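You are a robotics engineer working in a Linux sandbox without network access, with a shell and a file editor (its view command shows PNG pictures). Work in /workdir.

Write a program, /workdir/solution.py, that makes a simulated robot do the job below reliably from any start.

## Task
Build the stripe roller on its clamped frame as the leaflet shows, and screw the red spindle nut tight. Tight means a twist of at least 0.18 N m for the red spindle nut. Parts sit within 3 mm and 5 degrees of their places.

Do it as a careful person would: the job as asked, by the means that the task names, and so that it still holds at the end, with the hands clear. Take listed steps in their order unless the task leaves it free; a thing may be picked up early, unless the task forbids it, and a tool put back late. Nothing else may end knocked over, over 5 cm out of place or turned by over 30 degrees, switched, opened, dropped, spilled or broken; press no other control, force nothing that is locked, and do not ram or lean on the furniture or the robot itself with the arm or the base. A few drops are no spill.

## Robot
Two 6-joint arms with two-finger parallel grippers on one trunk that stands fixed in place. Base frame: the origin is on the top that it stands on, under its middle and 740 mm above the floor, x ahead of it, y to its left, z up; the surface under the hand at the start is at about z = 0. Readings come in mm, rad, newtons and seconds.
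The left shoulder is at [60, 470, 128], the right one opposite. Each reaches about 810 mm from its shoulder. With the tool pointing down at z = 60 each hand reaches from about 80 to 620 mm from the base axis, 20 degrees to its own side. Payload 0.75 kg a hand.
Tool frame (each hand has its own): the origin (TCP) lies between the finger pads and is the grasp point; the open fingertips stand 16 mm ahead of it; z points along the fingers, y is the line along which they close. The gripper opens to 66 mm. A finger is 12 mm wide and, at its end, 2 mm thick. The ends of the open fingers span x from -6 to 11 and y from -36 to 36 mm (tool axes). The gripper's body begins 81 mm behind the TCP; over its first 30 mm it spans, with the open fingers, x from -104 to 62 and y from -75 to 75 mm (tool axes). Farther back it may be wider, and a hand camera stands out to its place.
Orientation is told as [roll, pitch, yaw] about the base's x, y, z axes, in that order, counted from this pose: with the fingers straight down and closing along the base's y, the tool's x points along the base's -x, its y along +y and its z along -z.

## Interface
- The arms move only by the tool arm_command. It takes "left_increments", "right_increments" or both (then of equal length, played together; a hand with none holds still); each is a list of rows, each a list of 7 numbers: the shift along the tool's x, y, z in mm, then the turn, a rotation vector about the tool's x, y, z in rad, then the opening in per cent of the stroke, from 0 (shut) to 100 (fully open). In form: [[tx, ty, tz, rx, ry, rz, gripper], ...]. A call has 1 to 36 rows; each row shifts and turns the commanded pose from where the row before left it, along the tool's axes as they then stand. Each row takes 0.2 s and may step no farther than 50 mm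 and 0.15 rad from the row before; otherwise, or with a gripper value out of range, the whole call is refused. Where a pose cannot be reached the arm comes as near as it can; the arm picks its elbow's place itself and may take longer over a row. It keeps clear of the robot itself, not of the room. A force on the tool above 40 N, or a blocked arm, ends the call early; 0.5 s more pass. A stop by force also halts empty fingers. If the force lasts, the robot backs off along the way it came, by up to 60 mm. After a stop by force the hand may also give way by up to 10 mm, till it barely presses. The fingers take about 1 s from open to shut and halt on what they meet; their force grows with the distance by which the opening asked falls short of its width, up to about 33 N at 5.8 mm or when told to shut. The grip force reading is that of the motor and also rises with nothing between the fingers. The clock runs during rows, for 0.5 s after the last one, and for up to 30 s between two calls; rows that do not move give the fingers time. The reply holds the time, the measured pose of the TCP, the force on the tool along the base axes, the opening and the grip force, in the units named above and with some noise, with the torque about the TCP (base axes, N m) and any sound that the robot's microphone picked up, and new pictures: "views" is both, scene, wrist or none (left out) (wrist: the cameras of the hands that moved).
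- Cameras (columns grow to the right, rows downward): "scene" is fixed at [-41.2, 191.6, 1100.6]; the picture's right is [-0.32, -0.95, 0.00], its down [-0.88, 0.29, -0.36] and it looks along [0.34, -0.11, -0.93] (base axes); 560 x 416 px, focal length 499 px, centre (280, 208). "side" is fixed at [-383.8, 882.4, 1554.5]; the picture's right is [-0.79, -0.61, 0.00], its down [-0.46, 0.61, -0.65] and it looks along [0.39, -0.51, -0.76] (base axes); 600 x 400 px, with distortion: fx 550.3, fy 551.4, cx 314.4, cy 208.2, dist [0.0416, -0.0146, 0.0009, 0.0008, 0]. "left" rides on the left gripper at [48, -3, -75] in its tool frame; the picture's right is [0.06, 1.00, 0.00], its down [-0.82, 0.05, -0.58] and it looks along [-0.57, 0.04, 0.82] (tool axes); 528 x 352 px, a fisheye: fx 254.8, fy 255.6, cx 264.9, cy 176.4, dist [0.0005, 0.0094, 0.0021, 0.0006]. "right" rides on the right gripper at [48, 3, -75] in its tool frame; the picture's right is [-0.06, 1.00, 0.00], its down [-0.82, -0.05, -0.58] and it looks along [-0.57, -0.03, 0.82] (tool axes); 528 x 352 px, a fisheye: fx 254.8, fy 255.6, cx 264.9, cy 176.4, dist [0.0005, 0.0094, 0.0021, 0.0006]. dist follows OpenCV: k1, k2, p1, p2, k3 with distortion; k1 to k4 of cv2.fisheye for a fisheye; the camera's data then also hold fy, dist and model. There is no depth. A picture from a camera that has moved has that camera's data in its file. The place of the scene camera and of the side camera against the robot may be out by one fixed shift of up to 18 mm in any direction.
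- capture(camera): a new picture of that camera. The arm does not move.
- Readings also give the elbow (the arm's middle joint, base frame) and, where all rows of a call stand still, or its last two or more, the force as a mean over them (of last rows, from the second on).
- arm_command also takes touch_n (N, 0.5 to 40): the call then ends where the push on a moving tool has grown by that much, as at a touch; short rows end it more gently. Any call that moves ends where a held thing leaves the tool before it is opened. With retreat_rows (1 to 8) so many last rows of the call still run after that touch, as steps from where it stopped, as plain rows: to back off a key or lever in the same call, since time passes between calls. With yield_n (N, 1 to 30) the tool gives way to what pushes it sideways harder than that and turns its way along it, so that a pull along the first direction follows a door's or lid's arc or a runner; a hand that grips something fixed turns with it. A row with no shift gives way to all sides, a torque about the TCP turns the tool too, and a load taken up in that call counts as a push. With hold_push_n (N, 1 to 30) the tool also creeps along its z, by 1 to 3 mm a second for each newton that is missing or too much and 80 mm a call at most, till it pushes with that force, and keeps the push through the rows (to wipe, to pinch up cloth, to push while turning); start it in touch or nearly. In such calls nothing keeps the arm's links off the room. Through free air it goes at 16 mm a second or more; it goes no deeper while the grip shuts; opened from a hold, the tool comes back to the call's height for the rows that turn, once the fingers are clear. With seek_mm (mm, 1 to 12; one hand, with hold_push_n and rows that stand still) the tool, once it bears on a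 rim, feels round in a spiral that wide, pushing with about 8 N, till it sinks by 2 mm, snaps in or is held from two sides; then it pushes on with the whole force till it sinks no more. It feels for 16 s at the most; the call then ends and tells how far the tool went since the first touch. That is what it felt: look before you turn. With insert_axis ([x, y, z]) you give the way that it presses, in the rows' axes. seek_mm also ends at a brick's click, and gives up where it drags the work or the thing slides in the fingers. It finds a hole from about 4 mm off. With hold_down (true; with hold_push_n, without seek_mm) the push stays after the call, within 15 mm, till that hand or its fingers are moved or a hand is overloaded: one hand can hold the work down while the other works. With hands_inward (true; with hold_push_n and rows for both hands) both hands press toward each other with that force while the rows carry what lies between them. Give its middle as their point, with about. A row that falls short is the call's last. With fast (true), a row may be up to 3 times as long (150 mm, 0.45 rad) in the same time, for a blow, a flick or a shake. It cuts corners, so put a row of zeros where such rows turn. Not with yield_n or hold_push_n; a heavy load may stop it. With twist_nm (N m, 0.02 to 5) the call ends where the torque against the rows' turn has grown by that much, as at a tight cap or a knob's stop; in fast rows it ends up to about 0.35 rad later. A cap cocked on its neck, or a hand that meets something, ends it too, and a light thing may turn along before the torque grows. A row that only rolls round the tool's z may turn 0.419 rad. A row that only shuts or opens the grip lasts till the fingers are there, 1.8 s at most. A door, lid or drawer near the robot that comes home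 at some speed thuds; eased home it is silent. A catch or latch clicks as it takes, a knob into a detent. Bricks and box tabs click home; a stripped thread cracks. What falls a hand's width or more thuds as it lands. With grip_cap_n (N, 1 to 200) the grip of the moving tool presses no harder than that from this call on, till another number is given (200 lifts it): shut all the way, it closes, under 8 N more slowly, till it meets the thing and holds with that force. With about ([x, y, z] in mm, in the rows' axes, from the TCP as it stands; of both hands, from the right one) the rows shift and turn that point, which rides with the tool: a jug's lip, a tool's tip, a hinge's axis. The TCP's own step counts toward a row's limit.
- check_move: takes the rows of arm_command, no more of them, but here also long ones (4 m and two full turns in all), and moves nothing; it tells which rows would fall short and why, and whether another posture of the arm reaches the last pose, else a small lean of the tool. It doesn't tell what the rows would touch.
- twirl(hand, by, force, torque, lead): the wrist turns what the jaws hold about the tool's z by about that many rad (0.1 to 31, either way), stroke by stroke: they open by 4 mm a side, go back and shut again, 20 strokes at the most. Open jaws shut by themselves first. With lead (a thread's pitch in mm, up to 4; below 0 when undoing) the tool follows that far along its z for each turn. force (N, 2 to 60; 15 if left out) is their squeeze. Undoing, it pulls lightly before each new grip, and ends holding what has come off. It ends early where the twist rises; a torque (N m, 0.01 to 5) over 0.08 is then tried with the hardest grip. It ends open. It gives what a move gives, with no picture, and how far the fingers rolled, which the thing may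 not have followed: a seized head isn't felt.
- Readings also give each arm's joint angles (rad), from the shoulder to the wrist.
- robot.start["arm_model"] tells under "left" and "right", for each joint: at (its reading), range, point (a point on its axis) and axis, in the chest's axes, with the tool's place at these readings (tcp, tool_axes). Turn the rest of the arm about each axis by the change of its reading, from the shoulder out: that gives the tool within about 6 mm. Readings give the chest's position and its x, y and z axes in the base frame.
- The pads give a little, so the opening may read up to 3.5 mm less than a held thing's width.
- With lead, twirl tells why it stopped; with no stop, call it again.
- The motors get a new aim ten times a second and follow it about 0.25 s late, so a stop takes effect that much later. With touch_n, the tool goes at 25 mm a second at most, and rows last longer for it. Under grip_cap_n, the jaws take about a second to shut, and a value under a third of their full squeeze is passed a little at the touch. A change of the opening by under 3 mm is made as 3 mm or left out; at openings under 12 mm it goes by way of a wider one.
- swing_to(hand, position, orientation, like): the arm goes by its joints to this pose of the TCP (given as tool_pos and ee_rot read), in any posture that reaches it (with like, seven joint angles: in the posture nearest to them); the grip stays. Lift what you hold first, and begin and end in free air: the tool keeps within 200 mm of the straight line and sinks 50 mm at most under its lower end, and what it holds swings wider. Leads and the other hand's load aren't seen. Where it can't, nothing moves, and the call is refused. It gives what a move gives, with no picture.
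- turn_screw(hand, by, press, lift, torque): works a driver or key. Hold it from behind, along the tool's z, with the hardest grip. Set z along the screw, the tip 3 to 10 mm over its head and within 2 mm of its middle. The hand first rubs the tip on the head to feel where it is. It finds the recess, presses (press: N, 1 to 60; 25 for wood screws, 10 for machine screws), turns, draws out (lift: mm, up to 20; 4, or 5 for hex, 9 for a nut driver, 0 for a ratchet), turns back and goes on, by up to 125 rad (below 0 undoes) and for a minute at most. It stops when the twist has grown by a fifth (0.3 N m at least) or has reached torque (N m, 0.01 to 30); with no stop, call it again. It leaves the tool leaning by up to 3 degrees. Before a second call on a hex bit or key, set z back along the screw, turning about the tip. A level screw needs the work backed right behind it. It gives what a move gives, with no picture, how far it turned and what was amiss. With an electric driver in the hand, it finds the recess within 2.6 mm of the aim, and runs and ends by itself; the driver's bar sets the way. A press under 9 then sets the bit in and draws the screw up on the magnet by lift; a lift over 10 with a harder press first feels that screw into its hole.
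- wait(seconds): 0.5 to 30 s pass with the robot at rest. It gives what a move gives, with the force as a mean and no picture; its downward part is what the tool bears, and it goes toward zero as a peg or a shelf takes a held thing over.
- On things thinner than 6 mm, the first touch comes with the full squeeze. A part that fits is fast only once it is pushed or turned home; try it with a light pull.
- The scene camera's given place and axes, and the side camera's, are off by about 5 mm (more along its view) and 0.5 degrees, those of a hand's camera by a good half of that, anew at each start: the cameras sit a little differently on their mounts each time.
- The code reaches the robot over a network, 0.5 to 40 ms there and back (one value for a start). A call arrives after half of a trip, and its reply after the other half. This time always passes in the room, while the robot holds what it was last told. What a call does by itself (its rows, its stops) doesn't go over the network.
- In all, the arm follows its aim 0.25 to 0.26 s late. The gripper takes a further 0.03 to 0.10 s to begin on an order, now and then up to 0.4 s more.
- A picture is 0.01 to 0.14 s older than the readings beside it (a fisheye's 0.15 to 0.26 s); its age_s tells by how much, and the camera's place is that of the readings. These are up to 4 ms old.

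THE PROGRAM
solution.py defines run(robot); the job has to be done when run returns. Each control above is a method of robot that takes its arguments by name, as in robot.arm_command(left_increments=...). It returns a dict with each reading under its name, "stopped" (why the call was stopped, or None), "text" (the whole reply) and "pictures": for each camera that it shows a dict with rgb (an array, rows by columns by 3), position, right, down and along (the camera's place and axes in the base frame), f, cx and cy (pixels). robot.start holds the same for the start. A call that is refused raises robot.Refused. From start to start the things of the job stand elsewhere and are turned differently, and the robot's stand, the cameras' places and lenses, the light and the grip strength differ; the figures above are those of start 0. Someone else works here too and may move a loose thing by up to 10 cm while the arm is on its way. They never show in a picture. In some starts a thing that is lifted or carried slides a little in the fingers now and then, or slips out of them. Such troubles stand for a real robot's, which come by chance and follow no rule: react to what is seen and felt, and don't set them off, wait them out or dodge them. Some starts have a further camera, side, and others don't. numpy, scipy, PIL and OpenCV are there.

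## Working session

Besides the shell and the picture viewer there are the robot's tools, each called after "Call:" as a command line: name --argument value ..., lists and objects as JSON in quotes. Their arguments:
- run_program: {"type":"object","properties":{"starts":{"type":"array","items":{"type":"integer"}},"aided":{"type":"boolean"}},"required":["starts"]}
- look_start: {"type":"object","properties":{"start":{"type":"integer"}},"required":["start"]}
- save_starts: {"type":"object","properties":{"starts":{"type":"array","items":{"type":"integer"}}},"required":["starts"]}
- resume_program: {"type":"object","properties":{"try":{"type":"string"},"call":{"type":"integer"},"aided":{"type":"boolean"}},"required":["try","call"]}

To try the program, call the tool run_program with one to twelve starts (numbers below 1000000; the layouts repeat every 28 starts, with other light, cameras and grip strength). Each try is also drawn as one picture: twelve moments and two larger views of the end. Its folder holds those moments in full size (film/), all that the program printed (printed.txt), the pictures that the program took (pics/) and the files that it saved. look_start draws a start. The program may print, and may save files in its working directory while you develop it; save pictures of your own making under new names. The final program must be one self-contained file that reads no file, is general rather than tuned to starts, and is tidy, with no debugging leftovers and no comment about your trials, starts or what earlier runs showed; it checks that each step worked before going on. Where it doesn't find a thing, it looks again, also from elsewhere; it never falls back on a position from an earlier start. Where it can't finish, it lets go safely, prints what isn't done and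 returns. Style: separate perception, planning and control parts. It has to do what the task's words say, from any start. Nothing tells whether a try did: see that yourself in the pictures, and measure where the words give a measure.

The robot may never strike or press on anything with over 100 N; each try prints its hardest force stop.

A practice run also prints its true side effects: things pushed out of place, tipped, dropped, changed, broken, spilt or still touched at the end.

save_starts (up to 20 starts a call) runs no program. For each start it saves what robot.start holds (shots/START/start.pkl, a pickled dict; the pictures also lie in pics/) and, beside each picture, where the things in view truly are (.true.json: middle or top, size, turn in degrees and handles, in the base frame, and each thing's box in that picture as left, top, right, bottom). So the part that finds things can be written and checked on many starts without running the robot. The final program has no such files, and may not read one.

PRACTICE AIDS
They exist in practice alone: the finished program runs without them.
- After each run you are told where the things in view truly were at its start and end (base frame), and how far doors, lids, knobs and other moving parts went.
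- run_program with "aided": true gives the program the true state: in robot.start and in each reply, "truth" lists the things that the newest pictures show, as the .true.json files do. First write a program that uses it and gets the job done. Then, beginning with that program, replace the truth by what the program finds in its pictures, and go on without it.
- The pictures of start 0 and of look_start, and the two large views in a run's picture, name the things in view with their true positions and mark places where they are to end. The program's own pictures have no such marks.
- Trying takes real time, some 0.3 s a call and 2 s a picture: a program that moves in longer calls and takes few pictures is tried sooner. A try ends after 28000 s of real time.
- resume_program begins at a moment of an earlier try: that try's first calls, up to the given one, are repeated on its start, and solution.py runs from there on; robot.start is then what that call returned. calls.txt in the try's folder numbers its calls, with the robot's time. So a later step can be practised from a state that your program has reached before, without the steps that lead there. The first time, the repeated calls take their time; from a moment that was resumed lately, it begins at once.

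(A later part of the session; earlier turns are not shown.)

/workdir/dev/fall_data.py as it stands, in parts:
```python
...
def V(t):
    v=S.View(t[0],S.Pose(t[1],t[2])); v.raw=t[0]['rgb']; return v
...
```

```bash
cd /workdir; cat src/30_model.py src/40_planning.py
```

```text
# --------------------------------------------------------------------------------------
# The arms: kinematics, and calibration from the pictures
# --------------------------------------------------------------------------------------

MOVING_JOINTS = [0, 1, 3, 4, 5, 6]
CHEST = np.array([0.0, 0.0, 128.0])


def read_pose(reply, side):
    axes = Rotation.from_euler("xyz", reply[f"{side}_ee_rot"]).as_matrix() @ POINTING_DOWN
    return Pose(np.array(reply[f"{side}_tool_pos"], float), axes)


class Chain:
    """The kinematics of one arm."""

    def __init__(self, model):
        self.zero = np.array(model["at"])[MOVING_JOINTS]
        self.points = np.array(model["point"])[MOVING_JOINTS] + CHEST
        self.axes = unit(np.array(model["axis"], float)[MOVING_JOINTS])
        self.mirror = np.sign(self.axes[0, 2])
        self.low, self.high = np.array(model["range"])[MOVING_JOINTS].T
        self.tool = Pose(np.array(model["tcp"]) + CHEST, orthonormal(np.array(model["tool_axes"]).T))

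    def forward(self, joints):
        """The tool's pose, each joint's axis, and a point on each axis."""
        turn, shift = np.eye(3), np.zeros(3)
        axes, points = np.empty((6, 3)), np.empty((6, 3))
        for i in range(6):
            axes[i], points[i] = turn @ self.axes[i], turn @ self.points[i] + shift
            turn = turn @ rotation(self.axes[i] * (joints[i] - self.zero[i]))
            shift = points[i] - turn @ self.points[i]
        return Pose(shift, turn).carrying(self.tool), axes, points

    def pose(self, joints):
        return self.forward(joints)[0]

    def inverse(self, pose, near=None):
        """The joints for a pose, elbow up, or None where it is out of reach."""
        if near is None:
            outward = pose.position - self.points[0]
            waist = math.atan2(outward[1], outward[0])
            yaw = math.atan2(-pose.axes[0, 1], pose.axes[1, 1])
            roll = (waist - yaw + np.pi) % (2 * np.pi) - np.pi
            near = [self.mirror * waist, 0.1, 1.6, 0.0, 1.4, self.mirror * roll]
        joints = np.array(near, float)
        for _ in range(30):
            tool, axes, points = self.forward(joints)
            error = np.r_[pose.position - tool.position, 200 * rotation_vector(pose.axes @ tool.axes.T)]
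            if np.abs(error).max() < 0.01:
                return joints
            slopes = np.vstack([np.cross(axes, tool.position - points).T, 200 * axes.T])
            joints += np.linalg.solve(slopes.T @ slopes + 4 * np.eye(6), slopes.T @ error).clip(-0.4, 0.4)
        return None

    def allows(self, joints, margin=0.12):
        return (joints is not None and joints[2] > 0.55 and joints[4] > 0.2
                and np.all(joints > self.low + margin) and np.all(joints < self.high - margin))

    def weight_levers(self, joints):
        """The lever (m) of the hand's weight about each joint."""
        tool, axes, points = self.forward(joints)
        return (axes * np.cross(tool.to_world([0, 0, -120.0]) - points, -UP)).sum(1) / 1000.0


class MountedCamera:
    """A camera whose place on its carrier is a little off: by a shift, then a turn."""

    def __init__(self, mount, shift_spread, turn_spread):
        self.mount = mount
        self.spread = np.repeat([shift_spread, turn_spread], 3)
        self.errors = np.zeros(6)

    def carrier(self, _joints):
        """The carrier's pose, and the twists (turn, speed at the origin) of its own errors."""
        return Pose(np.zeros(3), np.eye(3)), np.zeros((0, 3)), np.zeros((0, 3))

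    def on_carrier(self):
        return Pose(self.mount.position + self.errors[:3], rotation(self.errors[3:6]) @ self.mount.axes)

    def place(self, joints=None):
        return self.carrier(joints)[0].carrying(self.on_carrier())

    def place_and_twists(self, joints):
        carrier, turns, speeds = self.carrier(joints)
        place, ways = carrier.carrying(self.on_carrier()), carrier.axes.T
        return (place, np.vstack([np.zeros((3, 3)), ways, turns]),
                np.vstack([ways, np.cross(place.position, ways), speeds]))


class ArmModel(MountedCamera):
    """An arm with its camera. Its joints are off their readings by an offset and by a sag."""

    def __init__(self, start, side):
        super().__init__(read_pose(start, side).seeing(told_place(start["pictures"][side])), 2.5, 0.006)
        self.side = side
        self.chain = Chain(start["arm_model"][side])
        self.spread = np.r_[self.spread, 0.02, 0.03, 0.03, 0.05, 0.05, 0.07, 1e-6, 0.05, 0.05, 0.1, 0.1, 1e-6]
        self.errors = np.zeros(18)

    def joint_errors(self, joints):
        return self.errors[6:12] + self.errors[12:] * self.chain.weight_levers(joints)

    def true_joints(self, read_joints):
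        return read_joints + self.joint_errors(read_joints)

    def read_joints(self, true_joints):
        return true_joints - self.joint_errors(true_joints - self.joint_errors(true_joints))

    def carrier(self, joints):
        if joints is None:
            return Pose(np.zeros(3), np.eye(3)), np.zeros((12, 3)), np.zeros((12, 3))
        tool, axes, points = self.chain.forward(self.true_joints(joints))
        turns = np.vstack([axes, axes * self.chain.weight_levers(joints)[:, None]])
        return tool, turns, np.cross(np.vstack([points, points]), turns)


@dataclass(eq=False)
class Part:
    """A loose part: the middle of its top face, and when and how well it was last seen.

    One that has fallen askew has an axis; top is then where that face would be, were it upright about its middle.
    """
    kind: Kind
    top: np.ndarray
    seen: float = 0.0
    quality: float = 0.0
    axis: np.ndarray = None
    failed_grasps: list = field(default_factory=list)

    def face(self):
        """The pose of its top face."""
        axis = UP if self.axis is None else self.axis
        return Pose(self.top + 0.5 * self.kind.height * (axis - UP), turn_between(UP, axis))

    def highest(self):
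        face = self.face()
        return face.position[2] + self.kind.radius * np.linalg.norm(face.axes[:2, 2])


@dataclass
class Shot:
    """Rays, in a camera's axes, to parts or to fixed points; joints None means the tool's axes."""
    camera: MountedCamera
    joints: np.ndarray
    targets: list
    rays: np.ndarray
    spread: float


def adjust(cameras, shots, rounds=4):
    """Bundle adjustment: the cameras' errors and the parts' places that best explain the shots."""
    parts = list({target: None for shot in shots for target in shot.targets if isinstance(target, Part)})
    spread = np.concatenate([camera.spread for camera in cameras] + [np.full(2 * len(parts), 50.0)])
    first = dict(zip(cameras + parts, np.cumsum([0] + [len(c.spread) for c in cameras] + [2] * len(parts))))
    for remaining in range(rounds - 1, -1, -1):
        prior = np.concatenate([camera.errors for camera in cameras] + [np.zeros(2 * len(parts))])
        normal, pull = np.eye(len(spread)), -prior / spread
        for shot in shots:
            place, turns, speeds = shot.camera.place_and_twists(shot.joints)
            for target, ray in zip(shot.targets, shot.rays @ place.axes.T):
                point = target.top if isinstance(target, Part) else target
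                square = (np.eye(3) - np.outer(ray, ray)) / np.linalg.norm(point - place.position) / shot.spread
                miss, slopes = square @ (point - place.position), np.zeros((3, len(spread)))
                slopes[:, first[shot.camera]:][:, :len(turns)] = -square @ (speeds + np.cross(turns, point)).T
                if isinstance(target, Part):
                    slopes[:, first[target]:][:, :2] = square[:, :2]
                slopes *= spread
                weight = 1.0 / (1.0 + miss @ miss / (2.5 * 2.0 ** max(remaining - 1, 0)) ** 2)
                normal += weight * slopes.T @ slopes
                pull -= weight * slopes.T @ miss
        step = np.linalg.solve(normal, pull) * spread
        for camera in cameras:
            camera.errors += step[first[camera]:][:len(camera.errors)]
        for part in parts:
            part.top[:2] += step[first[part]:][:2]


def match_roughly(sightings, parts):
    """Pair sightings from an uncalibrated camera with parts, by the shift that most pairs share."""
    pairs = [(seen, part) for seen in sightings for part in parts
             if seen.kind is part.kind and distance_xy(seen.top, part.top) < 90]
    best, best_score = [], 0.0
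    for pivot, anchor in pairs:
        agreeing = []
        for seen, part in pairs:
            miss = distance_xy(seen.top - pivot.top, part.top - anchor.top)
            if miss < 5 + 0.15 * distance_xy(seen.top, pivot.top):
                agreeing.append((seen, part))
        score = len(agreeing) - distance_xy(pivot.top, anchor.top) / 100
        if score > best_score:
            best, best_score = agreeing, score
    return best if len(best) > 1 else []


class World:
    """What is known: the calibration of the cameras and arms, the fixed things, the loose parts."""

    def __init__(self, start):
        self.arms = {side: ArmModel(start, side) for side in ("left", "right")}
        self.scene = MountedCamera(told_place(start["pictures"]["scene"]), 12.0, 0.01)
        self.layout = Layout()
        self.spindle_seen = None
        self.stack = []
        self.parts = []
        self.shots = []
        self.looks = 0

    def stack_top(self):
        return COLLAR_TOP + sum(kind.height for kind in self.stack)

    def parts_of(self, kind):
        return [part for part in self.parts if part.kind is kind]

    def note_spindle(self, joints, xy):
        self.spindle_seen = joints, self.arms["right"].place(joints).to_local(at_height(xy, SPINDLE_TOP))

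    def spindle(self):
        """The spindle's tip. It is kept as the right hand's camera saw it, to follow the calibration."""
        joints, in_camera = self.spindle_seen
        return at_height(self.arms["right"].place(joints).to_world(in_camera), SPINDLE_TOP)

    def _behind_stack(self, eye, point):
        if not self.stack:
            return False
        line = point + np.outer(np.linspace(COLLAR_TOP, self.stack_top(), 20) - point[2], eye - point) / (eye - point)[2]
        return np.linalg.norm((line - self.spindle())[:, :2], axis=1).min() < 12.0

    def view(self, camera, joints, picture):
        return View(picture, camera.place(joints))

    def calibrate(self, rounds=4):
        adjust([*self.arms.values(), self.scene], self.shots, rounds)

    def _record(self, camera, joints, view, pairs):
        pairs = [(seen, part) for seen, part in pairs if seen.quality > 0.6]
        if pairs:
            rays = unit(view.place.to_local([seen.top for seen, _ in pairs]))
            spread = 0.35 / view.lens.focal[0]
            self.shots.append(Shot(camera, joints, [part for _, part in pairs], rays, spread))

    def note_fingertips(self, arm, picture):
        seen = find_fingertips(View(picture, arm.mount))
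        if seen:
            self.shots.append(Shot(arm, None, [tip for tip, _ in seen], np.array([ray for _, ray in seen]), 0.005))

    def note_roughly(self, camera, joints, picture):
        """Learn a camera's errors from the parts already known, without changing the list of them."""
        view = self.view(camera, joints, picture)
        pairs = match_roughly(find_parts(view, Layout()), self.parts)
        self._record(camera, joints, view, pairs)
        self.calibrate(7)
        return len(pairs)

    def note(self, camera, joints, picture):
        """Bring the list of parts up to date; gives the (sighting, part) pairs of this picture."""
        view = self.view(camera, joints, picture)
        self.looks += 1
        pairs = []
        for seen in find_parts(view, self.layout):
            if self._behind_stack(view.place.position, seen.top):
                continue
            same = [part for part in self.parts if part.kind is seen.kind and distance_xy(part.top, seen.top) < 6]
            if not same and seen.quality < CLEAR_SIGHTING and self.surplus(seen.kind) >= 0:
                continue
            if not same:
                same = [Part(seen.kind, seen.top.copy())]
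                self.parts = [part for part in self.parts
                              if distance_xy(part.top, seen.top) > 0.7 * (part.kind.radius + seen.kind.radius)]
                self.parts += same
            same[0].seen, same[0].quality = self.looks, max(same[0].quality, seen.quality)
            pairs.append((seen, same[0]))
        self._record(camera, joints, view, pairs)
        for part in [part for part in self.parts if part.seen < self.looks]:
            if self.surplus(part.kind) > 0 and looks_bare(view, part.kind, part.top):
                self.parts.remove(part)
        return pairs

    def surplus(self, kind):
        """How many more parts of this kind are noted than are still to be mounted."""
        return len(self.parts_of(kind)) + self.stack.count(kind) - STEPS.count(kind)

    def forget(self, part):
        self.parts = [other for other in self.parts if other is not part]


# --------------------------------------------------------------------------------------
# Planning
# --------------------------------------------------------------------------------------

TRAVEL_CLEARANCE = 18.0
TRAVEL_HEIGHT = 265.0
HOVER = 42.0
PAD_MIDDLE = 3.0

# Balls (x, y, z, radius) that cover the hand, in the tool's axes; a finger's y is from its pad.
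FINGER_BALLS = np.array([[x, y, z, radius] for xs, y, z, radius in (
    ((1, 6), 1.5, 13, 3), ((0, 7.5), 2.5, 6, 4.5), ((-1, 9), 4, -3, 6), ((-3, 11), 7, -14, 8),
    ((-6, 15), 11, -28, 11), ((-12, 22), 15, -46, 14), ((-6, 14), 18, -66, 15)) for x in xs])
BODY_BALLS = np.array([[x, y, -98, 20] for x in (-13, 14) for y in (-58, -30, 0, 30, 58)] + [
    [54, 0, -82, 13], [38, 0, -85, 10], [-87, -14, -112, 28], [-87, 14, -112, 28], [-52, 0, -122, 18],
    [-5, 0, -135, 36], [-5, 0, -170, 36], [0, 0, -205, 34]], float)
FOREARM = np.linspace(0.0, 0.87, 7)[:, None]
ARM_RADII = np.array([20.0, 28, 28, 45, 34, 32, 32, 32, 32, 32])
ELBOW_OFFSET = 0.197


def tool_axes(yaw, tilt=0.0):
    """Pointing down, turned by yaw; a tilt leans the fingers about the line along which they close."""
    return rotation(yaw * UP) @ rotation([0.0, -tilt, 0.0]) @ POINTING_DOWN


def hand_balls(opening, load=None):
    """The hand's balls at this opening, with those of a part held at the fingertips."""
    finger = FINGER_BALLS + [0.0, opening / 2, 0.0, 0.0]
    balls = [finger, finger * [1, -1, 1, 1], BODY_BALLS]
    if load:
        rim = around(10) * (load.radius - 4.0) + [PAD_MIDDLE, 0.0, FINGERTIP + fingertip_height(load) - 5.0]
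        balls.append(np.column_stack([rim, np.full(len(rim), 5.0)]))
    return np.vstack(balls)


def arm_balls(axes, points):
    """The middles of balls on the upper arm's corner behind the elbow, on the elbow's motors and on the forearm."""
    corner = points[1] + rotation(-ELBOW_OFFSET * axes[1]) @ (points[2] - points[1]) * math.cos(ELBOW_OFFSET)
    motors = corner + 0.58 * (points[2] - corner) + np.outer([-46.0, 46.0], axes[1])
    return np.vstack([corner, motors, points[2] + FOREARM * (points[4] - points[2])])


def fingertip_height(kind):
    """How far above a part's underside the fingertips end when they hold it."""
    return max(2.0, 0.5 * kind.height - 5.0)


def lowest_grip(axes):
    """The height of the tool above a level surface that its fingertips just clear."""
    return 1.0 - (FINGER_OUTLINE[1:3] * [1, 0, 1] @ axes.T)[:, 2].min()


def outside(*beyond):
    """The distance from a solid, from how far a point lies beyond each pair of its faces."""
    beyond = np.stack(np.broadcast_arrays(*beyond))
    return np.linalg.norm(np.maximum(beyond, 0.0), axis=0) + np.minimum(beyond.max(0), 0.0)


def block(pose, along, half_width, heights):
    def distance(points):
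        x, y, z = np.moveaxis(pose.to_local(points), -1, 0)
        return outside(np.maximum(along[0] - x, x - along[1]), np.abs(y) - half_width,
                       np.maximum(heights[0] - z, z - heights[1]))
    return distance


def column(xy, radius, top):
    return lambda points: outside(np.linalg.norm(points[..., :2] - xy[:2], axis=-1) - radius,
                                  points[..., 2] - top)


def tent(leaflet):
    lean = math.atan2(0.5 * LEAFLET_DEPTH, LEAFLET_HEIGHT)

    def distance(points):
        x, y, z = np.moveaxis(leaflet.pose().to_local(points), -1, 0)
        return outside(z * math.sin(lean) - x * math.cos(lean), np.abs(y) - LEAFLET_HALF_WIDTH - 6.0,
                       z - LEAFLET_HEIGHT)
    return distance


def fixed_obstacles(world, stack_top):
    """(distance, margin) of each thing that stays where it is."""
    origin = np.zeros(2)
    obstacles = [(lambda points: world.layout.wall - np.abs(points[..., 1]), 9.0),
                 (column(origin, POST_FOOT, POST_FOOT_TOP), 8.0), (column(origin, 22.0, 2000.0), 10.0)]
    obstacles += [(column(base, ARM_FOOT, ARM_FOOT_TOP), 8.0) for base in ARM_BASES.values()]
    obstacles += [(column(base, 62.0, 170.0), 4.0) for base in ARM_BASES.values()]
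    obstacles += [(tent(leaflet), 10.0) for leaflet in world.layout.leaflets]
    if world.layout.frame:
        frame = world.layout.frame.pose()
        spindle = frame.to_world([SPINDLE_ALONG, 0.0, 0.0])
        obstacles += [(block(frame, (-BOARD_HALF[0], BOARD_HALF[0]), BOARD_HALF[1], (0, BOARD_TOP)), 3.0),
                      (block(frame, (33, 65), 21.0, (0, 38)), 5.0),
                      (block(frame, (15, 92), 11.0, (0, 44)), 5.0),
                      (block(frame, (-16, 22), 6.0, (0, 116)), 6.0),
                      (block(frame, (-89, -60), 11.0, (0, 100)), 6.0),
                      (block(frame, HANDLE_ALONG, 15.0, (HANDLE_HEIGHT - 15, HANDLE_HEIGHT + 15)), 6.0),
                      (column(spindle, SPINDLE_RADIUS, SPINDLE_TOP), 6.0),
                      (column(spindle, YELLOW.radius if stack_top > COLLAR_TOP else 0.0, stack_top), 6.0)]
    return obstacles


class Planner:
    """Finds ways for one arm, in true joint angles, past the things that are known."""

    def __init__(self, world, side, opening=FULL_OPENING, load=None, target=None, stack_top=None):
        self.chain, self.base = world.arms[side].chain, ARM_BASES[side]
        self.inward = -np.sign(self.base[1])
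        self.balls = hand_balls(opening, load)
        self.obstacles = fixed_obstacles(world, stack_top or world.stack_top()) + [
            (column(part.top, part.kind.radius, part.highest()), 2.0) for part in world.parts if part is not target]

    def clearances(self, postures):
        """For each posture, the room left to each obstacle; last, that to the table."""
        centres = []
        for joints in postures:
            tool, axes, points = self.chain.forward(joints)
            centres.append(np.vstack([tool.to_world(self.balls[:, :3]), arm_balls(axes, points)]))
        centres, radii = np.array(centres), np.r_[self.balls[:, 3], ARM_RADII]
        rooms = [distance(centres) - margin for distance, margin in self.obstacles] + [centres[..., 2]]
        return (np.array(rooms) - radii).min(-1).T

    def reach(self, pose, near=None):
        joints = self.chain.inverse(pose, near)
        return joints if self.chain.allows(joints) else None

    def posture(self, radius, bearing, height, roll, tilt=0.0):
        """The joints that put the tool at this radius and bearing (toward the other arm) from the base."""
        yaw = self.inward * bearing
        axes = tool_axes(yaw, tilt) @ rotation(self.chain.mirror * roll * UP)
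        return self.reach(Pose(at_height(self.base + radius * heading(yaw)[:2], height), axes))

    def _sweep(self, start, end):
        """Postures close together from start to end, with their clearances."""
        shift = self.chain.pose(end).position - self.chain.pose(start).position
        count = math.ceil(max(np.linalg.norm(shift) / 8.0, np.abs(end - start).max() / 0.06, 1.0))
        postures = np.linspace(start, end, count + 1)
        return postures, self.clearances(postures)

    def passable(self, start, end):
        """Whether the way comes no nearer to anything than is safe, or than its own ends are."""
        rooms = self._sweep(start, end)[1]
        return bool(np.all(rooms >= np.minimum(np.minimum(rooms[0], rooms[-1]), TRAVEL_CLEARANCE) - 1.5))

    def paced(self, start, end):
        """The postures of the rows from start to end; they are shorter where there is little room."""
        postures, rooms = self._sweep(start, end)
        poses = [self.chain.pose(joints) for joints in postures]
        moves = [a.seeing(b) for a, b in zip(poses, poses[1:])]
        rows = [max(np.linalg.norm(move.position) / 30.0, np.linalg.norm(rotation_vector(move.axes)) / 0.125)
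                for move in moves]
        pace = np.interp(rooms[1:].min(1), (0.0, 30.0), (0.35, 1.0))
        elapsed = np.r_[0.0, np.cumsum(rows / pace + 1e-6)]
        ticks = np.linspace(0.0, elapsed[-1], math.ceil(elapsed[-1]) + 1)[1:]
        return start + np.interp(ticks, elapsed, np.linspace(0, 1, len(postures)))[:, None] * (end - start)

    def _ways_out(self, joints, scatter):
        """Postures above this one: straight up, toward the open middle, and so many at random."""
        pose = self.chain.pose(joints)
        outward = pose.position[:2] - self.base
        radius, bearing = np.linalg.norm(outward), self.inward * math.atan2(outward[1], outward[0])
        yield from (self.reach(pose.shifted(rise * UP), joints) for rise in (30.0, 90.0, 180.0))
        for height in (110.0, 190.0, TRAVEL_HEIGHT):
            if height > pose.position[2] - 30:
                yield self.posture(np.clip(radius, 250, 430), max(bearing, 0.0), height, joints[5])
        yield self.posture(270.0, max(bearing, 0.2), TRAVEL_HEIGHT + 20, joints[5])
        yield self.posture(300.0, 0.7, TRAVEL_HEIGHT + 20, joints[5])
        chance = np.random.default_rng(scatter)
        for _ in range(scatter):
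            shift = at_height(chance.normal(0, 45, 2), chance.uniform(0, max(40.0, 260 - pose.position[2])))
            yield self.reach(Pose(pose.position + shift, rotation(chance.normal(0, 0.15, 3)) @ pose.axes), joints)

    def route(self, start, end):
        """A short passable chain of postures from start to end, or None."""
        if self.passable(start, end):
            return [start, end]
        for scatter in (0, 25, 60):
            stops = [joints for ends in (start, end) for joints in self._ways_out(ends, scatter) if joints is not None]
            way = self._shortest(start, end, stops)
            if way:
                return way
        return None

    def _shortest(self, start, end, stops):
        stops = np.array([start, end] + stops)
        rooms = self.clearances(stops)
        usable = np.all(rooms >= np.minimum(rooms[:2].min(0) - 1.5, 0.0), 1)
        stops, tightness = stops[usable], np.maximum(TRAVEL_CLEARANCE - rooms[usable].min(1), 0.0)
        places = np.array([np.r_[self.chain.pose(joints).position, 60 * joints] for joints in stops])
        lengths = np.linalg.norm(places[:, None] - places, axis=-1) + 20.0 + 8.0 * tightness
        queue, settled = [(0.0, 0.0, [0])], set()
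        while queue:
            _, length, way = heapq.heappop(queue)
            here = way[-1]
            if here in settled or (len(way) > 1 and not self.passable(stops[way[-2]], stops[here])):
                continue
            if here == 1:
                return list(stops[way])
            settled.add(here)
            for onward in set(range(len(stops))) - settled:
                longer = length + lengths[here, onward]
                heapq.heappush(queue, (longer + (onward != 1) * lengths[onward, 1], longer, way + [onward]))
        return None


@dataclass
class Grasp:
    """How one hand takes a part or sets it down. tilt is against the part's axis; joints are those above it."""
    side: str
    kind: Kind
    axes: np.ndarray
    tilt: float
    opening: float
    joints: np.ndarray = None
    room: float = 0.0
    score: float = 0.0
    failures: int = 0

    def pose(self, top, rise=0.0):
        """The tool's pose for a part with its top here, or so much above it."""
        height = fingertip_height(self.kind) * math.cos(self.tilt) + lowest_grip(self.axes) - 1.0
        middle = self.axes @ [PAD_MIDDLE, 0.0, FINGERTIP - 0.5 * self.kind.height]
        return Pose(at_height(top - middle, top[2] - self.kind.height + height + rise), self.axes)

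    def is_like(self, other):
        return self.side == other.side and np.linalg.norm(rotation_vector(self.axes @ other.axes.T)) < 0.3

    def is_ready_for_spindle(self):
        return self.side == "right" and self.tilt == 0.0


def room_for(planner, grasp, top):
    """The posture above a part with its top here and the room on the way down to it; None if out of reach."""
    reach = planner.reach if grasp.joints is None else planner.chain.inverse
    low = reach(grasp.pose(top), grasp.joints)
    high = None if low is None else reach(grasp.pose(top, HOVER), low)
    if high is None:
        return None, -np.inf
    over_table = (grasp.pose(top).to_world(BODY_BALLS[:, :3])[:, 2] - BODY_BALLS[:, 3]).min() - 12.0
    return high, min(planner.clearances(np.linspace(low, high, 4))[:, :-1].min(), over_table)


def grasp_axes(part, side, tilt):
    """The ways to hold the tool at this tilt against a part's axis, with the fingers closing on a level line."""
    face = part.face().axes
    if face[2, 2] > math.cos(0.12):
        outward = part.top[:2] - ARM_BASES[side]
        bearing = math.atan2(outward[1], outward[0])
        return [tool_axes(bearing - turn, tilt) for turn in np.radians(np.arange(-160, 161, 10))]
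    lean = math.atan2(face[1, 2], face[0, 2])
    return [face @ tool_axes(yaw, tilt) for yaw in (lean, lean + np.pi)]


def find_grasp(world, side, part, tilts, roll=0.0, stack_top=None):
    """The grasp with the most room, and the least turning from this roll; None if none is in reach."""
    grasps = []
    for spare, tilt in itertools.product((22.0, 10.0), tilts):
        opening = min(FULL_OPENING, 2 * part.kind.radius + spare)
        planner = Planner(world, side, opening, None, part, stack_top)
        for axes in grasp_axes(part, side, tilt):
            grasp = Grasp(side, part.kind, axes, tilt, opening)
            joints, room = room_for(planner, grasp, part.top)
            if joints is not None:
                failures = sum(map(grasp.is_like, part.failed_grasps))
                score = min(room, 14.0) + 4 * min(room, 0.0) + 30 * (room > 0) + 0.6 * spare
                score -= 1.5 * abs(joints[5] - roll) + 15 * abs(tilt) + 20 * failures
                grasps.append(replace(grasp, joints=joints, room=room, score=score, failures=failures))
    return max(grasps, key=lambda grasp: grasp.score, default=None)


UPRIGHT = (0.0,)
LEANING = (-0.7, -0.55, -0.4, -0.2, 0.2, 0.4, 0.55, 0.7)
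TIGHTEST_ROOM = -5.0


def choose_grasp(world, part, stack_top=None):
    """The right hand upright if there is room; else any grasp that can bring the part to a better place."""
    tight = []
    for side, tilts in (("right", UPRIGHT), ("left", UPRIGHT), ("right", LEANING), ("left", LEANING)):
        if distance_xy(part.top, ARM_BASES[side]) < 600 + 170 * max(tilts):
            grasp = find_grasp(world, side, part, tilts, stack_top=stack_top)
            if grasp and grasp.room > 2.0 and not grasp.failures:
                return grasp
            if grasp and grasp.room > TIGHTEST_ROOM:
                tight.append(grasp)
    return max(tight, key=lambda grasp: grasp.room - 10 * grasp.failures, default=None)


def find_free_spot(world, grasp, near, is_bare):
    """The part at a bare place where the right hand can take it upright, and the grasp to set it down there."""
    spots = table_grid((130, 400, -500, 130), 20.0).reshape(-1, 2)
    things = Planner(world, "right").obstacles
    room = np.min([distance(at_height(spots, height)) for distance, _ in things for height in (10.0, 100.0)], 0)
    room -= grasp.kind.radius
    costs = 0.1 * np.linalg.norm(spots - near[:2], axis=-1) - np.minimum(room, 55.0)
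    for side in ("right", grasp.side):
        costs += np.maximum(np.abs(np.linalg.norm(spots - ARM_BASES[side], axis=-1) - 380.0) - 130.0, 0.0)
    best, best_room = None, 0.0
    for index in [i for i in np.argsort(costs) if room[i] > 12.0 and is_bare(spots[i])][:40]:
        part = Part(grasp.kind, at_height(spots[index], grasp.kind.height), quality=1.0)
        upright = find_grasp(world, "right", part, UPRIGHT, stack_top=SPINDLE_SHOULDER)
        if upright and upright.room > max(best_room, 3.0):
            setting = find_grasp(world, grasp.side, part, (grasp.tilt,), roll=grasp.joints[5])
            if setting and min(upright.room, setting.room) > best_room:
                best, best_room = (part, setting), min(upright.room, setting.room)
        if best_room > 8.0:
            break
    return best
```

```bash
cd /workdir; cat src/50_control.py; cat dev/t_fall.py dev/fall_data.py dev/lay.py dev/lay_data.py
```

```text
# --------------------------------------------------------------------------------------
# Control
# --------------------------------------------------------------------------------------

MOST_ROWS = 36
PARKED = (250.0, 0.0, 300.0, 0.0)
LIGHT_GRIP, FULL_GRIP = 20.0, 200.0

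# A joint rests behind its command by its friction, and the shoulder sinks under the arm's weight.
JOINT_FRICTION = np.array([0.002, 0.009, 0.006, 0.0, 0.003, 0.002])
FRICTION_TRAVEL = 0.008
SHOULDER_SAG = np.array([0.0, -0.023, 0.0, 0.0, 0.0, 0.0])
TRIM_RANGE = np.array([[-9.0, -9.0, -14.0, -0.05, -0.05, -0.05], [9.0, 9.0, 20.0, 0.05, 0.05, 0.05]])
BEARING_FORCE = 12.0


class Setback(Exception):
    """A step did not work, and may be tried again."""


class Unfinished(Exception):
    """The job cannot be carried on."""


class Hand:
    """Moves one arm. Goals are true poses; the trim makes up for what the arm still misses them by.

    load is the kind of part that it carries, held that part's top face in the tool's axes,
    and grasp the way it was taken.
    """

    def __init__(self, robot, world, side):
        self.robot, self.world, self.side = robot, world, side
        self.model = world.arms[side]
        self.chain = self.model.chain
        self.asked_opening = FULL_OPENING
        self.load = self.held = self.grasp = None
        self.parked = False
        self.trim, self.drag = np.zeros(6), np.zeros(6)
        self._take_reply(robot.start, restart=True)

    # Readings

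    def _take_reply(self, reply, restart):
        """Note the readings. After a call that ended elsewhere than told, go on from where the arm is."""
        measured = read_pose(reply, self.side)
        readings = np.array(reply[f"{self.side}_joint angles"])[MOVING_JOINTS]
        finer = self.chain.inverse(measured, readings)
        self.joints = readings if finer is None else finer
        self.opening = reply[f"{self.side}_opening"]
        self.support = reply[f"{self.side}_ft_force"][2]
        self.twist = float(np.array(reply[f"{self.side}_wrist_torque"]) @ -measured.axes[:, 2])
        if restart:
            self.command, self.aimed = measured, self.joints

    def pose(self):
        return self.chain.pose(self.model.true_joints(self.joints))

    def aim(self):
        return self.chain.pose(self.model.true_joints(self.aimed))

    def miss(self):
        """From the tool to where it was aimed: the shift, then the turn."""
        aim, tool = self.aim(), self.pose()
        return np.r_[aim.position - tool.position, rotation_vector(aim.axes @ tool.axes.T)]

    def is_at(self, goal, within):
        return bool(np.all(np.abs(self.pose().position - goal.position) < within))

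    def grips(self, kind):
        return 2 * kind.radius - 7.0 < self.opening < 2 * kind.radius + 2.0

    def picture(self):
        return self.robot.capture(camera=self.side)["pictures"][self.side]

    def view(self):
        return self.world.view(self.model, self.joints, self.picture())

    def planner(self):
        return Planner(self.world, self.side, 2 * self.load.radius if self.load else self.asked_opening, self.load)

    # Rows

    def _rows_to(self, true_joints):
        """The rows to a near posture, with friction, sag and the trim made up for."""
        joints = self.model.read_joints(true_joints)
        self.drag = (self.drag + (joints - self.aimed) / FRICTION_TRAVEL).clip(-1.0, 1.0)
        self.aimed = joints
        pose = self.chain.pose(joints + JOINT_FRICTION * self.drag + SHOULDER_SAG * self.chain.weight_levers(joints))
        pose = Pose(pose.position + self.trim[:3], rotation(self.trim[3:]) @ pose.axes)
        move, self.command = self.command.seeing(pose), pose
        turn = rotation_vector(move.axes)
        count = math.ceil(max(np.linalg.norm(move.position) / 48.0, np.linalg.norm(turn) / 0.145, 1e-6))
        return [[*(move.position / count) @ rotation(turn * i / count), *(turn / count)] for i in range(count)]

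    def _play(self, rows, still=0, **options):
        """Play rows with the opening asked; tells whether they all ran."""
        opening = 100 * self.asked_opening / FULL_OPENING
        rows = [[float(value) for value in (*row, opening)] for row in rows + [np.zeros(6)] * still]
        for first in range(0, len(rows), MOST_ROWS):
            reply = self.robot.arm_command(**{f"{self.side}_increments": rows[first:first + MOST_ROWS]}, **options)
            cut_short = bool(reply["stopped"]) or any("out of reach" in key for key in reply)
            self._take_reply(reply, restart=cut_short or "hold_push_n" in options)
            if cut_short:
                break
        if self.load and cut_short and rows[0][:6] != [0.0] * 6:
            self.rest(2)
        if self.load and not self.grips(self.load):
            kind = self.load
            self.release()
            raise Setback(f"the {kind.name} slipped out of the fingers")
        return not cut_short

    def rest(self, rows, **options):
        return self._play([], rows, **options)

    def set_opening(self, opening, **options):
        self.asked_opening = min(opening, FULL_OPENING)
        self.rest(2, **options)

    def release(self, opening=None):
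        opening, self.load = opening or 2 * self.load.radius + 22.0, None
        self.set_opening(opening)

    def take(self, grasp, top):
        """Shut the fingers on a part whose top face has this pose; tells whether they hold it."""
        self.set_opening(0.0, grip_cap_n=FULL_GRIP)
        if not self.grips(grasp.kind):
            self.set_opening(grasp.opening)
            return False
        self.load, self.grasp, self.held = grasp.kind, grasp, self.pose().seeing(top)
        self.held.position[1] = 0.0
        return True

    def look_at_load(self):
        """See how the part sits in the fingers by now; gives the picture."""
        picture = self.picture()
        self.held = find_held(View(picture, self.model.on_carrier()), self.load, self.held)[0] or self.held
        return picture

    def holding(self, underside, axes):
        """The pose, near these axes, that has the held part upright with its underside here."""
        axes = turn_between(axes @ self.held.axes[:, 2], UP) @ axes
        return Pose(underside + self.load.height * UP - axes @ self.held.position, axes)

    def underside(self):
        return self.pose().carrying(self.held).to_world([0.0, 0.0, -self.load.height])

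    # Moves

    def travel(self, goal, opening=None):
        """Go to a posture by a clear way, and have the fingers at this opening there."""
        self.parked = False
        self.asked_opening = max(self.asked_opening, opening or 0.0)
        planner = self.planner()
        route = planner.route(self.model.true_joints(self.aimed), goal)
        if route is None:
            raise Setback(f"the {self.side} arm finds no way")
        rows, self.trim = [], np.zeros(6)
        for start, end in zip(route, route[1:]):
            rows += [row for joints in planner.paced(start, end) for row in self._rows_to(joints)] + [np.zeros(6)]
        if not self._play(rows, still=1):
            raise Setback(f"the {self.side} arm was stopped on its way")
        if opening and opening < self.asked_opening - 2.0:
            self.set_opening(opening)

    def can_stand_at(self, joints):
        return joints is not None and self.planner().clearances([joints]).min() > 10.0

    def park(self):
        if not self.parked:
            self.travel(self.planner().posture(*PARKED), None if self.load else FULL_OPENING)
            self.parked = True

    def slide(self, goal, step=10.0, still=1):
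        """Go straight to a true pose, so many mm a row; tells whether all rows ran."""
        start, joints = self.aim(), self.model.true_joints(self.aimed)
        shift, turn = goal.position - start.position, rotation_vector(goal.axes @ start.axes.T)
        count = math.ceil(max(np.linalg.norm(shift) / step, np.linalg.norm(turn) / 0.05, 1e-6))
        postures = []
        for share in np.linspace(0.0, 1.0, count + 1)[1:]:
            joints = self.chain.inverse(Pose(start.position + share * shift, rotation(share * turn) @ start.axes), joints)
            if joints is None:
                return False
            postures.append(joints)
        return self._play([row for joints in postures for row in self._rows_to(joints)], still)

    def retrim(self, level=1.0, upright=1.0, turn=0.7):
        """Add these shares of the present miss to the trim."""
        self.trim = (self.trim + self.miss() * [level, level, upright, turn, turn, turn]).clip(*TRIM_RANGE)

    def descend(self, goal, stages):
        """Come down on a goal by way of these heights above it, trimming at each."""
        self.retrim(upright=0.0)
        for rank, height in enumerate(stages):
            drop = self.pose().position[2] - goal.position[2] - height
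            if rank and drop < 0.5:
                continue
            if rank:
                self.retrim()
            if not self.slide(goal.shifted(height * UP), np.clip(drop / 3, 1.5, 8.0)):
                return False
        return True

    def rise(self, goal, step=10.0):
        for kept in (0.6, 0.0):
            self.trim *= [kept, kept, 0.0, kept, kept, kept]
            if self.slide(goal, step, still=0):
                return

    def settle(self, goal, within):
        """Trim until the tool rests so near the goal it was sent to, along each axis, or bears on something."""
        for _ in range(4):
            if self.is_at(goal, within) or self.support > BEARING_FORCE:
                return
            self.retrim()
            self.slide(goal)

    def roll(self, angle, step, **options):
        """Turn about the tool's z, so many rad a row; tells whether all rows ran."""
        count = max(1, math.ceil(abs(angle) / step))
        self.command = Pose(self.command.position, self.command.axes @ rotation(angle * UP))
        self.aimed = self.aimed + [0, 0, 0, 0, 0, self.chain.mirror * angle]
        return self._play([[0, 0, 0, 0, 0, angle / count]] * count, still=1, **options)

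    def roll_to(self, roll, step, **options):
        return self.roll(self.chain.mirror * (roll - self.aimed[5]), step, **options)
import sys,time; sys.path.insert(0,'/workdir/dev')
from fall_data import *
def one(run):
    d=load(run); tour=[V(d['scene'])]+[V(t) for t in d['tour']]; out=[]
    for i,k,c,tilt,axis in d['cases']:
        others=[(KN[t['name']],np.array(t['centre'])) for t in d['T'] if t['name'] in KN and S.distance_xy(t['centre'],c)>1]
        def unexplained(g):
            ok=S.replace(d['lay'],frame=None).is_open_table(g)&(np.linalg.norm(g-d['spindle'][:2],axis=-1)>15)
            for kk,p in others: ok&=np.linalg.norm(g-p[:2],axis=-1)>kk.radius+3
            return ok
        t=time.time(); P,sc=S.find_blobs(tour,k,unexplained); dist=np.linalg.norm(P-c[:2],axis=1); r=int(np.argmin(dist)) if len(P) else -1
        line=f'{run[4:]} {k.name.split()[1][:4]} tilt{tilt} '
        if r<0 or dist[r]>15: out.append(line+f'NOT FOUND {sc[:3]}'); continue
        line+=f'rank{r} d{dist[r]:.0f} s{sc[r]:.2f} other{np.delete(sc,r)[:2]} '
        for views in ([v for v in tour[1:] if v.shows(c)],[V(t) for t in d['close'][i]]):
            pose,q=S.find_askew(views,k,P[r]); a=pose.axes[:,2]
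            err=np.degrees(np.arccos(a@axis if k is S.NUT else abs(a@axis))) if tilt==90 else np.degrees(np.arccos(abs(a[2])))-tilt
            line+=f'| {(pose.position-c).round(0)} {err:.0f}° q{q:.2f} '
        for j in [j for j in range(len(P)) if j!=r][:1]: line+=f'| false {P[j]} q{S.find_askew([v for v in tour[1:] if v.shows(S.at_height(P[j],10))] or tour[1:2],k,P[j])[1]:.2f}'
        out.append(line+f' {time.time()-t:.0f}s')
    return out
if __name__=='__main__':
    from multiprocessing import Pool
    for o in Pool(2).map(one,RUNS): print('\n'.join(o))
import sys,pickle,glob,cv2; sys.path.insert(0,'/workdir/dev'); import numpy as np, build; S=build.load()
cv2.setNumThreads(1)
np.set_printoptions(precision=2,suppress=True,linewidth=200)
KN={k.name:k for k in S.KINDS}
def V(t):
    v=S.View(t[0],S.Pose(t[1],t[2])); v.raw=t[0]['rgb']; return v
def load(run):
    d=pickle.load(open(f'/workdir/runs/{run}/lay.pkl','rb')); T=d['truth']; T=T['things'] if isinstance(T,dict) else T
    d['cases']=[]
    for i,(name,xy,axis) in enumerate(d['laid']):
        t=min((t for t in T if t['name']==name),key=lambda t:S.distance_xy(t['centre'],xy))
        d['cases'].append((i,KN[name],np.array(t['centre'],float),t['tilt'],axis))
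    d['T']=T; d['lay']=S.Layout(S.Footprint(*d['layout'][:2]),[S.Footprint(*l) for l in d['layout'][2]])
    return d
RUNS=[f.split('/')[-2] for f in sorted(glob.glob('/workdir/runs/023*/lay.pkl'))]
def crop(v,c,mm=45,size=150,pts=None):
    p=v.pixels(c); h=mm*v.scale(c); z=size/2/h
    M=np.array([[z,0,size/2-z*p[0]],[0,z,size/2-z*p[1]]]); im=cv2.warpAffine(np.ascontiguousarray(v.raw[:,:,::-1]),M,(size,size),flags=cv2.INTER_CUBIC)
    if pts is not None:
        for q in pts: cv2.circle(im,tuple((z*(q-p)+size/2).round().astype(int).tolist()),1,(0,255,0),-1)
    return im
if __name__=='__main__':
    rows=[]
    for run in RUNS[:1]+RUNS[3:5]:
        d=load(run)
        for i,k,c,tilt,axis in d['cases']:
            if run!=RUNS[0] and i<6 and k not in(S.BLACK,): continue
            print(run,i,k.name,c,tilt,len(d['close'][i]))
            ims=[crop(V(t),c) for t in d['close'][i]]; ims+=[np.zeros((150,150,3),np.uint8)]*(3-len(ims)); ims+=[crop(V(d['scene']),c),crop(V(d['tour'][3]),c)]
            rows.append(np.hstack(ims))
    rows+=[0*rows[0]]*(len(rows)%2); n=len(rows)//2
    cv2.imwrite('/workdir/tmp/v.png',np.hstack([np.vstack(rows[:n]),np.vstack(rows[n:])]))

# ======== practice: lay parts on their rims, on the board and against it
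def lay_on_rim(job, kind, rng):
    world = job.world
    options = [(p, find_grasp(world, side, p, (-0.7,))) for p in world.parts_of(kind) for side in ('right', 'left') if p.axis is None]
    options = [(p, g) for p, g in options if g and g.room > 2]
    if not options: print('no way to lay', kind.name); return
    part, grasp = max(options, key=lambda o: o[1].score)
    job.pick(part, grasp); hand = job.hands[grasp.side]
    for _ in range(400):
        xy = rng.uniform([100, -520], [460, 200]); axis = heading(rng.uniform(0, 2 * np.pi))
        lying = Part(kind, at_height(xy, kind.radius + 0.5 * kind.height), axis=axis, quality=1.0)
        if not world.layout.is_open_table(xy) or min(distance_xy(xy, p.top) for p in world.parts) < 70: continue
        g = find_grasp(world, hand.side, lying, (-0.7,))
        if g and g.room > 3: break
    hand.travel(g.joints); hand.look_at_load()
    face = lying.face(); centre = hand.held.to_world([0, 0, -0.5 * kind.height])
    goal = Pose(at_height(xy, kind.radius) - g.axes @ centre, g.axes)
    hand.descend(goal, (18.0, 7.0, 0.0)); hand.settle(goal, (8, 8, 2))
    hand.release(g.opening); hand.rise(goal.shifted(60 * UP)); world.parts.append(lying)
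    print('LAID', kind.name, xy, axis); LAID.append((kind.name, xy, axis))
def put_at(job, kind, along, across):
    world = job.world
    options = [(p, find_grasp(world, 'right', p, UPRIGHT)) for p in world.parts_of(kind) if p.axis is None]
    options = [(p, g) for p, g in options if g and g.room > 2]
    if not options: print('no way to put', kind.name); return
    job.pick(*options[0]); hand = job.right
    there = Part(kind, world.layout.frame.pose().to_world([along, across, BOARD_TOP + kind.height + 2]), axis=UP, quality=1.0)
    g = find_grasp(world, 'right', there, UPRIGHT)
    hand.travel(g.joints); goal = g.pose(there.top)
    hand.descend(goal, (18.0, 7.0, 0.0)); hand.release(g.opening); hand.rise(goal.shifted(60 * UP)); world.parts.append(there)
    print('PUT', kind.name, there.top, g.room); LAID.append((kind.name, there.top[:2], UP))
LAID = []
def lay_all(job, seed):
    rng = np.random.default_rng(seed)
    for step, args in [(lay_on_rim, (k, rng)) for k in LAY_KINDS] + [(put_at, a) for a in PUTS(rng)]:
        for _ in range(3):
            try: step(job, *args); break
            except Setback as e: print('setback', e); job.free_hands()
LAY_KINDS = (ORANGE, BLACK, WHITE, BLUE, YELLOW, NUT)
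def PUTS(rng):
    s = rng.choice([-1, 1]); a, b, c = rng.permutation(3)
    kinds = (ORANGE, BLACK, BLUE)
    return [(kinds[a], 112, s * 22), (kinds[b], 0, s * 42), (kinds[c], 85, -s * 42)]

def _build(job):
    job.persist(job.survey); job.persist(job.locate_spindle)
    lay_all(job, int(job.robot.start['pictures']['scene']['rgb'].sum()))
    world = job.world; job.withdraw(); data = dict(laid=LAID, tour=[], close={}, layout=(world.layout.frame.middle, world.layout.frame.yaw, [(l.middle, l.yaw) for l in world.layout.leaflets]), spindle=world.spindle())
    r = job.robot.capture(camera='scene'); data['truth'] = r['truth']; p = world.scene.place(); data['scene'] = (r['pictures']['scene'], p.position, p.axes)
    for side in ('right', 'left'):
        for arm, joints, picture in job.tour(side):
            p = arm.place(joints); data['tour'].append((picture, p.position, p.axes))
    for i, (name, xy, axis) in enumerate(LAID):
        hand = job.use('right' if distance_xy(xy, ARM_BASES['right']) < 560 else 'left'); out = xy - ARM_BASES[hand.side]; data['close'][i] = []
        for turn in (-2.1, 0.0, 2.1):
            axes = tool_axes(math.atan2(out[1], out[0]) + turn)
            for height in (90, 150, 230):
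                joints = hand.planner().reach(Pose(at_height(xy, height) + axes @ [0.3 * height, 0, 0], axes))
                if hand.can_stand_at(joints):
                    try: hand.travel(joints, FULL_OPENING)
                    except Setback: continue
                    picture = hand.picture(); p = hand.model.place(hand.joints); data['close'][i].append((picture, p.position, p.axes)); break
    data['parts'] = [(p.kind.name, p.top) for p in world.parts if p.axis is None]
    _pk.dump(data, open('lay.pkl', 'wb'))
Job.build = _build
```

```bash
cd /workdir; nproc; python3 - <<'E'
import re
p='dev/t_fall.py'; s=open(p).read()
s=s.replace("""[V(t) for t in d['close'][i]]):
""","""[V(t) for t in d['close'][i]]):
            if not views: line+='| none '; continue
""")
open(p,'w').write(s)
E
time python3 dev/t_fall.py
```

```text
2
start0 end tilt90 rank0 d1 s0.54 other[0.35 0.32] | [-3.  1. -0.] 5° q0.63 | [-2.  1. -1.] 4° q0.55 | false [326. 228.] q0.32 3s
start0 blac tilt90 rank0 d6 s0.54 other[0.34 0.32] | [-2.  0. -1.] 3° q0.56 | [-1.  0.  2.] 5° q0.37 | false [335. 294.] q0.53 2s
start0 whit tilt90 rank3 d9 s0.26 other[0.35 0.33] | [-2.  1. -0.] 7° q0.33 | [ -1.  -3. -10.] 89° q0.41 | false [509. 312.] q0.34 2s
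start0 blue tilt90 rank2 d8 s0.23 other[0.24 0.23] | [ 1. -3. -0.] 24° q0.17 | [-0.  1. -2.] 4° q0.53 | false [ 164. -159.] q0.14 3s
start0 yell tilt90 rank0 d12 s0.48 other[0.31 0.29] | [ 5. -3.  0.] 12° q0.23 | [ 6. -6. -4.] 10° q0.22 | false [ 413. -249.] q0.14 3s
start0 spin tilt90 rank5 d1 s0.40 other[0.4 0.4] | [-2.  0. -1.] 4° q0.45 | [-2.  1.  0.] 2° q0.56 | false [ 233. -141.] q0.44 3s
start0 blac tilt41 rank0 d3 s0.34 other[0.34 0.32] | [-3.  0. -1.] -1° q0.42 | [-1.  1. -1.] -1° q0.54 | false [335. 294.] q0.53 2s
start0 blue tilt21 NOT FOUND [0.3  0.23 0.19]
start13 end tilt90 rank8 d1 s0.49 other[0.49 0.49] | [-5.  1.  0.] 5° q0.55 | [-4.  1.  1.] 3° q0.51 | false [236. 165.] q0.54 3s
start13 blac tilt90 rank6 d11 s0.23 other[0.39 0.34] | [ 1.  3. -2.] 7° q0.29 | [1. 4. 1.] 5° q0.42 | false [329. 294.] q0.58 2s
start13 whit tilt90 rank0 d10 s0.54 other[0.42 0.36] | [-2.  1.  1.] 8° q0.52 | [-3.  2.  2.] 5° q0.50 | false [509. 306.] q0.32 3s
start13 blue tilt90 rank0 d15 s0.29 other[0.26 0.25] | [-7. -5. -3.] 15° q0.36 | [-13.   3.   1.] 11° q0.20 | false [335. -66.] q0.15 4s
start13 yell tilt90 rank0 d4 s0.53 other[0.28 0.28] | [-4.  3. -0.] 1° q0.73 | [-4.  2. -0.] 1° q0.75 | false [401. 279.] q0.39 3s
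start13 spin tilt90 NOT FOUND [0.31 0.11 0.1 ]
start13 blue tilt0 NOT FOUND [0.38 0.25 0.2 ]
start13 blac tilt44 rank1 d2 s0.35 other[0.39 0.34] | [-1.  2. -0.] 1° q0.62 | [-1.  2. -1.] 5° q0.54 | false [329. 294.] q0.58 3s
start17 end tilt90 rank6 d6 s0.42 other[0.42 0.42] | [-5.  1. -2.] 2° q0.42 | [-5. -0. -0.] 3° q0.57 | false [185. 186.] q0.29 3s
start17 blac tilt90 rank0 d15 s0.52 other[0.34 0.31] | [-10.   1.  -1.] 2° q0.50 | [-6.  8. -0.] 14° q0.23 | false [332. 294.] q0.55 2s
start17 whit tilt90 rank0 d1 s0.53 other[0.38 0.34] | [-6. -2.  1.] 10° q0.48 | none | false [479. -60.] q0.34 2s
start17 blue tilt90 NOT FOUND [0.26 0.25 0.19]
start17 yell tilt90 rank0 d10 s0.43 other[0.27 0.25] | [-1.  5.  1.] 9° q0.20 | [5. 7. 2.] 4° q0.22 | false [260.  45.] q0.07 3s
start17 spin tilt90 rank1 d8 s0.49 other[0.5 0.1] | [-6.  1. -1.] 1° q0.51 | [-6.  1. -0.] 3° q0.70 | false [197.  48.] q0.49 3s
start17 end tilt0 rank0 d4 s0.41 other[0.33 0.26] | [-8. -1. -1.] 1° q0.58 | [-8. -1.  0.] 1° q0.84 | false [335. 219.] q0.36 2s
start2 end tilt90 rank0 d7 s0.53 other[0.38 0.29] | [ 0. -0.  2.] 3° q0.56 | [-1.  1. -4.] 40° q0.38 | false [332. 225.] q0.40 2s
start2 blac tilt90 rank0 d4 s0.50 other[0.44 0.43] | [ 3.  1. -1.] 4° q0.50 | [2. 1. 0.] 3° q0.41 | false [ 383. -111.] q0.19 3s
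start2 whit tilt90 rank0 d10 s0.37 other[0.36 0.35] | [2. 3. 1.] 16° q0.37 | [-7. -3. 16.] 7° q0.21 | false [509. -93.] q0.39 3s
start2 blue tilt90 rank0 d7 s0.32 other[0.24 0.22] | [ 1. -0. -1.] 1° q0.53 | [ 1.  1. -0.] 1° q0.65 | false [233. 321.] q0.28 2s
start2 yell tilt90 NOT FOUND [0.38 0.27 0.26]
start2 spin tilt90 rank0 d13 s0.22 other[0.1] | [-9. 17.  8.] 29° q0.29 | [-8. 14. -0.] 178° q0.46 | false [ 338. -273.] q0.20 2s
start2 blac tilt36 rank1 d4 s0.45 other[0.45 0.45] | [ 2. -1. -0.] -6° q0.48 | [ 2. -1. -0.] -5° q0.60 | false [ 371. -114.] q0.30 3s
start6 end tilt90 rank5 d1 s0.55 other[0.55 0.55] | [-1. -0. -2.] 1° q0.59 | [-1.  0.  0.] 3° q0.52 | false [188.  -9.] q0.56 3s
start6 blac tilt90 rank0 d4 s0.41 other[0.33 0.32] | [-3. -1. -2.] 5° q0.47 | [-3.  1.  0.] 2° q0.44 | false [335. 246.] q0.48 3s
start6 whit tilt90 rank0 d7 s0.40 other[0.37 0.35] | [-2. -2. -4.] 66° q0.34 | [2. 0. 1.] 6° q0.42 | false [ 506. -123.] q0.44 3s
start6 blue tilt90 rank0 d9 s0.31 other[0.21 0.21] | [-0.  0. -2.] 1° q0.46 | [ 6. 15. -2.] 3° q0.23 | false [359. 102.] q0.11 3s
start6 yell tilt90 NOT FOUND [0.4  0.29 0.28]
start6 spin tilt90 rank13 d1 s0.45 other[0.45 0.45] | [-1.  1. -1.] 1° q0.44 | [-0.  1. -1.] 1° q0.62 | false [254. -84.] q0.44 3s
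start9 end tilt90 rank0 d7 s0.42 other[0.3  0.16] | [-0. -0. -8.] 41° q0.25 | [ 1. -2. -1.] 4° q0.52 | false [329. 222.] q0.30 2s
start9 blac tilt90 rank1 d11 s0.44 other[0.45 0.31] | [-2. -3. -0.] 1° q0.45 | [-2. -4. -1.] 4° q0.47 | false [ 371. -135.] q0.48 3s
start9 whit tilt90 rank0 d5 s0.34 other[0.32 0.28] | [ 0. -4.  1.] 2° q0.44 | [ 1. -4.  2.] 6° q0.49 | false [ 521. -138.] q0.29 3s
start9 blue tilt90 rank0 d14 s0.35 other[0.21 0.19] | [-2. -6.  0.] 7° q0.42 | [-13. -10.  -1.] 21° q0.28 | false [461. 105.] q0.19 2s
start9 yell tilt90 rank0 d8 s0.53 other[0.3  0.26] | [-1. -2. -0.] 0° q0.57 | [-3. -2. -3.] 1° q0.65 | false [431. 270.] q0.45 2s
start9 spin tilt90 rank0 d15 s0.35 other[0.12 0.1 ] | [-7. -8. -0.] 176° q0.31 | [-10.   2.   1.] 3° q0.24 | false [ 365. -384.] q0.15 2s
start9 end tilt24 rank0 d4 s0.34 other[0.3  0.27] | [-2. -4.  0.] -0° q0.45 | [-2. -4.  0.] -1° q0.72 | false [329. 222.] q0.30 2s
start9 blac tilt41 rank1 d6 s0.45 other[0.46 0.4 ] | [-0. -5. -0.] -3° q0.48 | [-1. -4. -3.] -26° q0.57 | false [ 365. -132.] q0.50 3s
real	0m57.713s
user	1m42.761s
sys	0m3.295s
```

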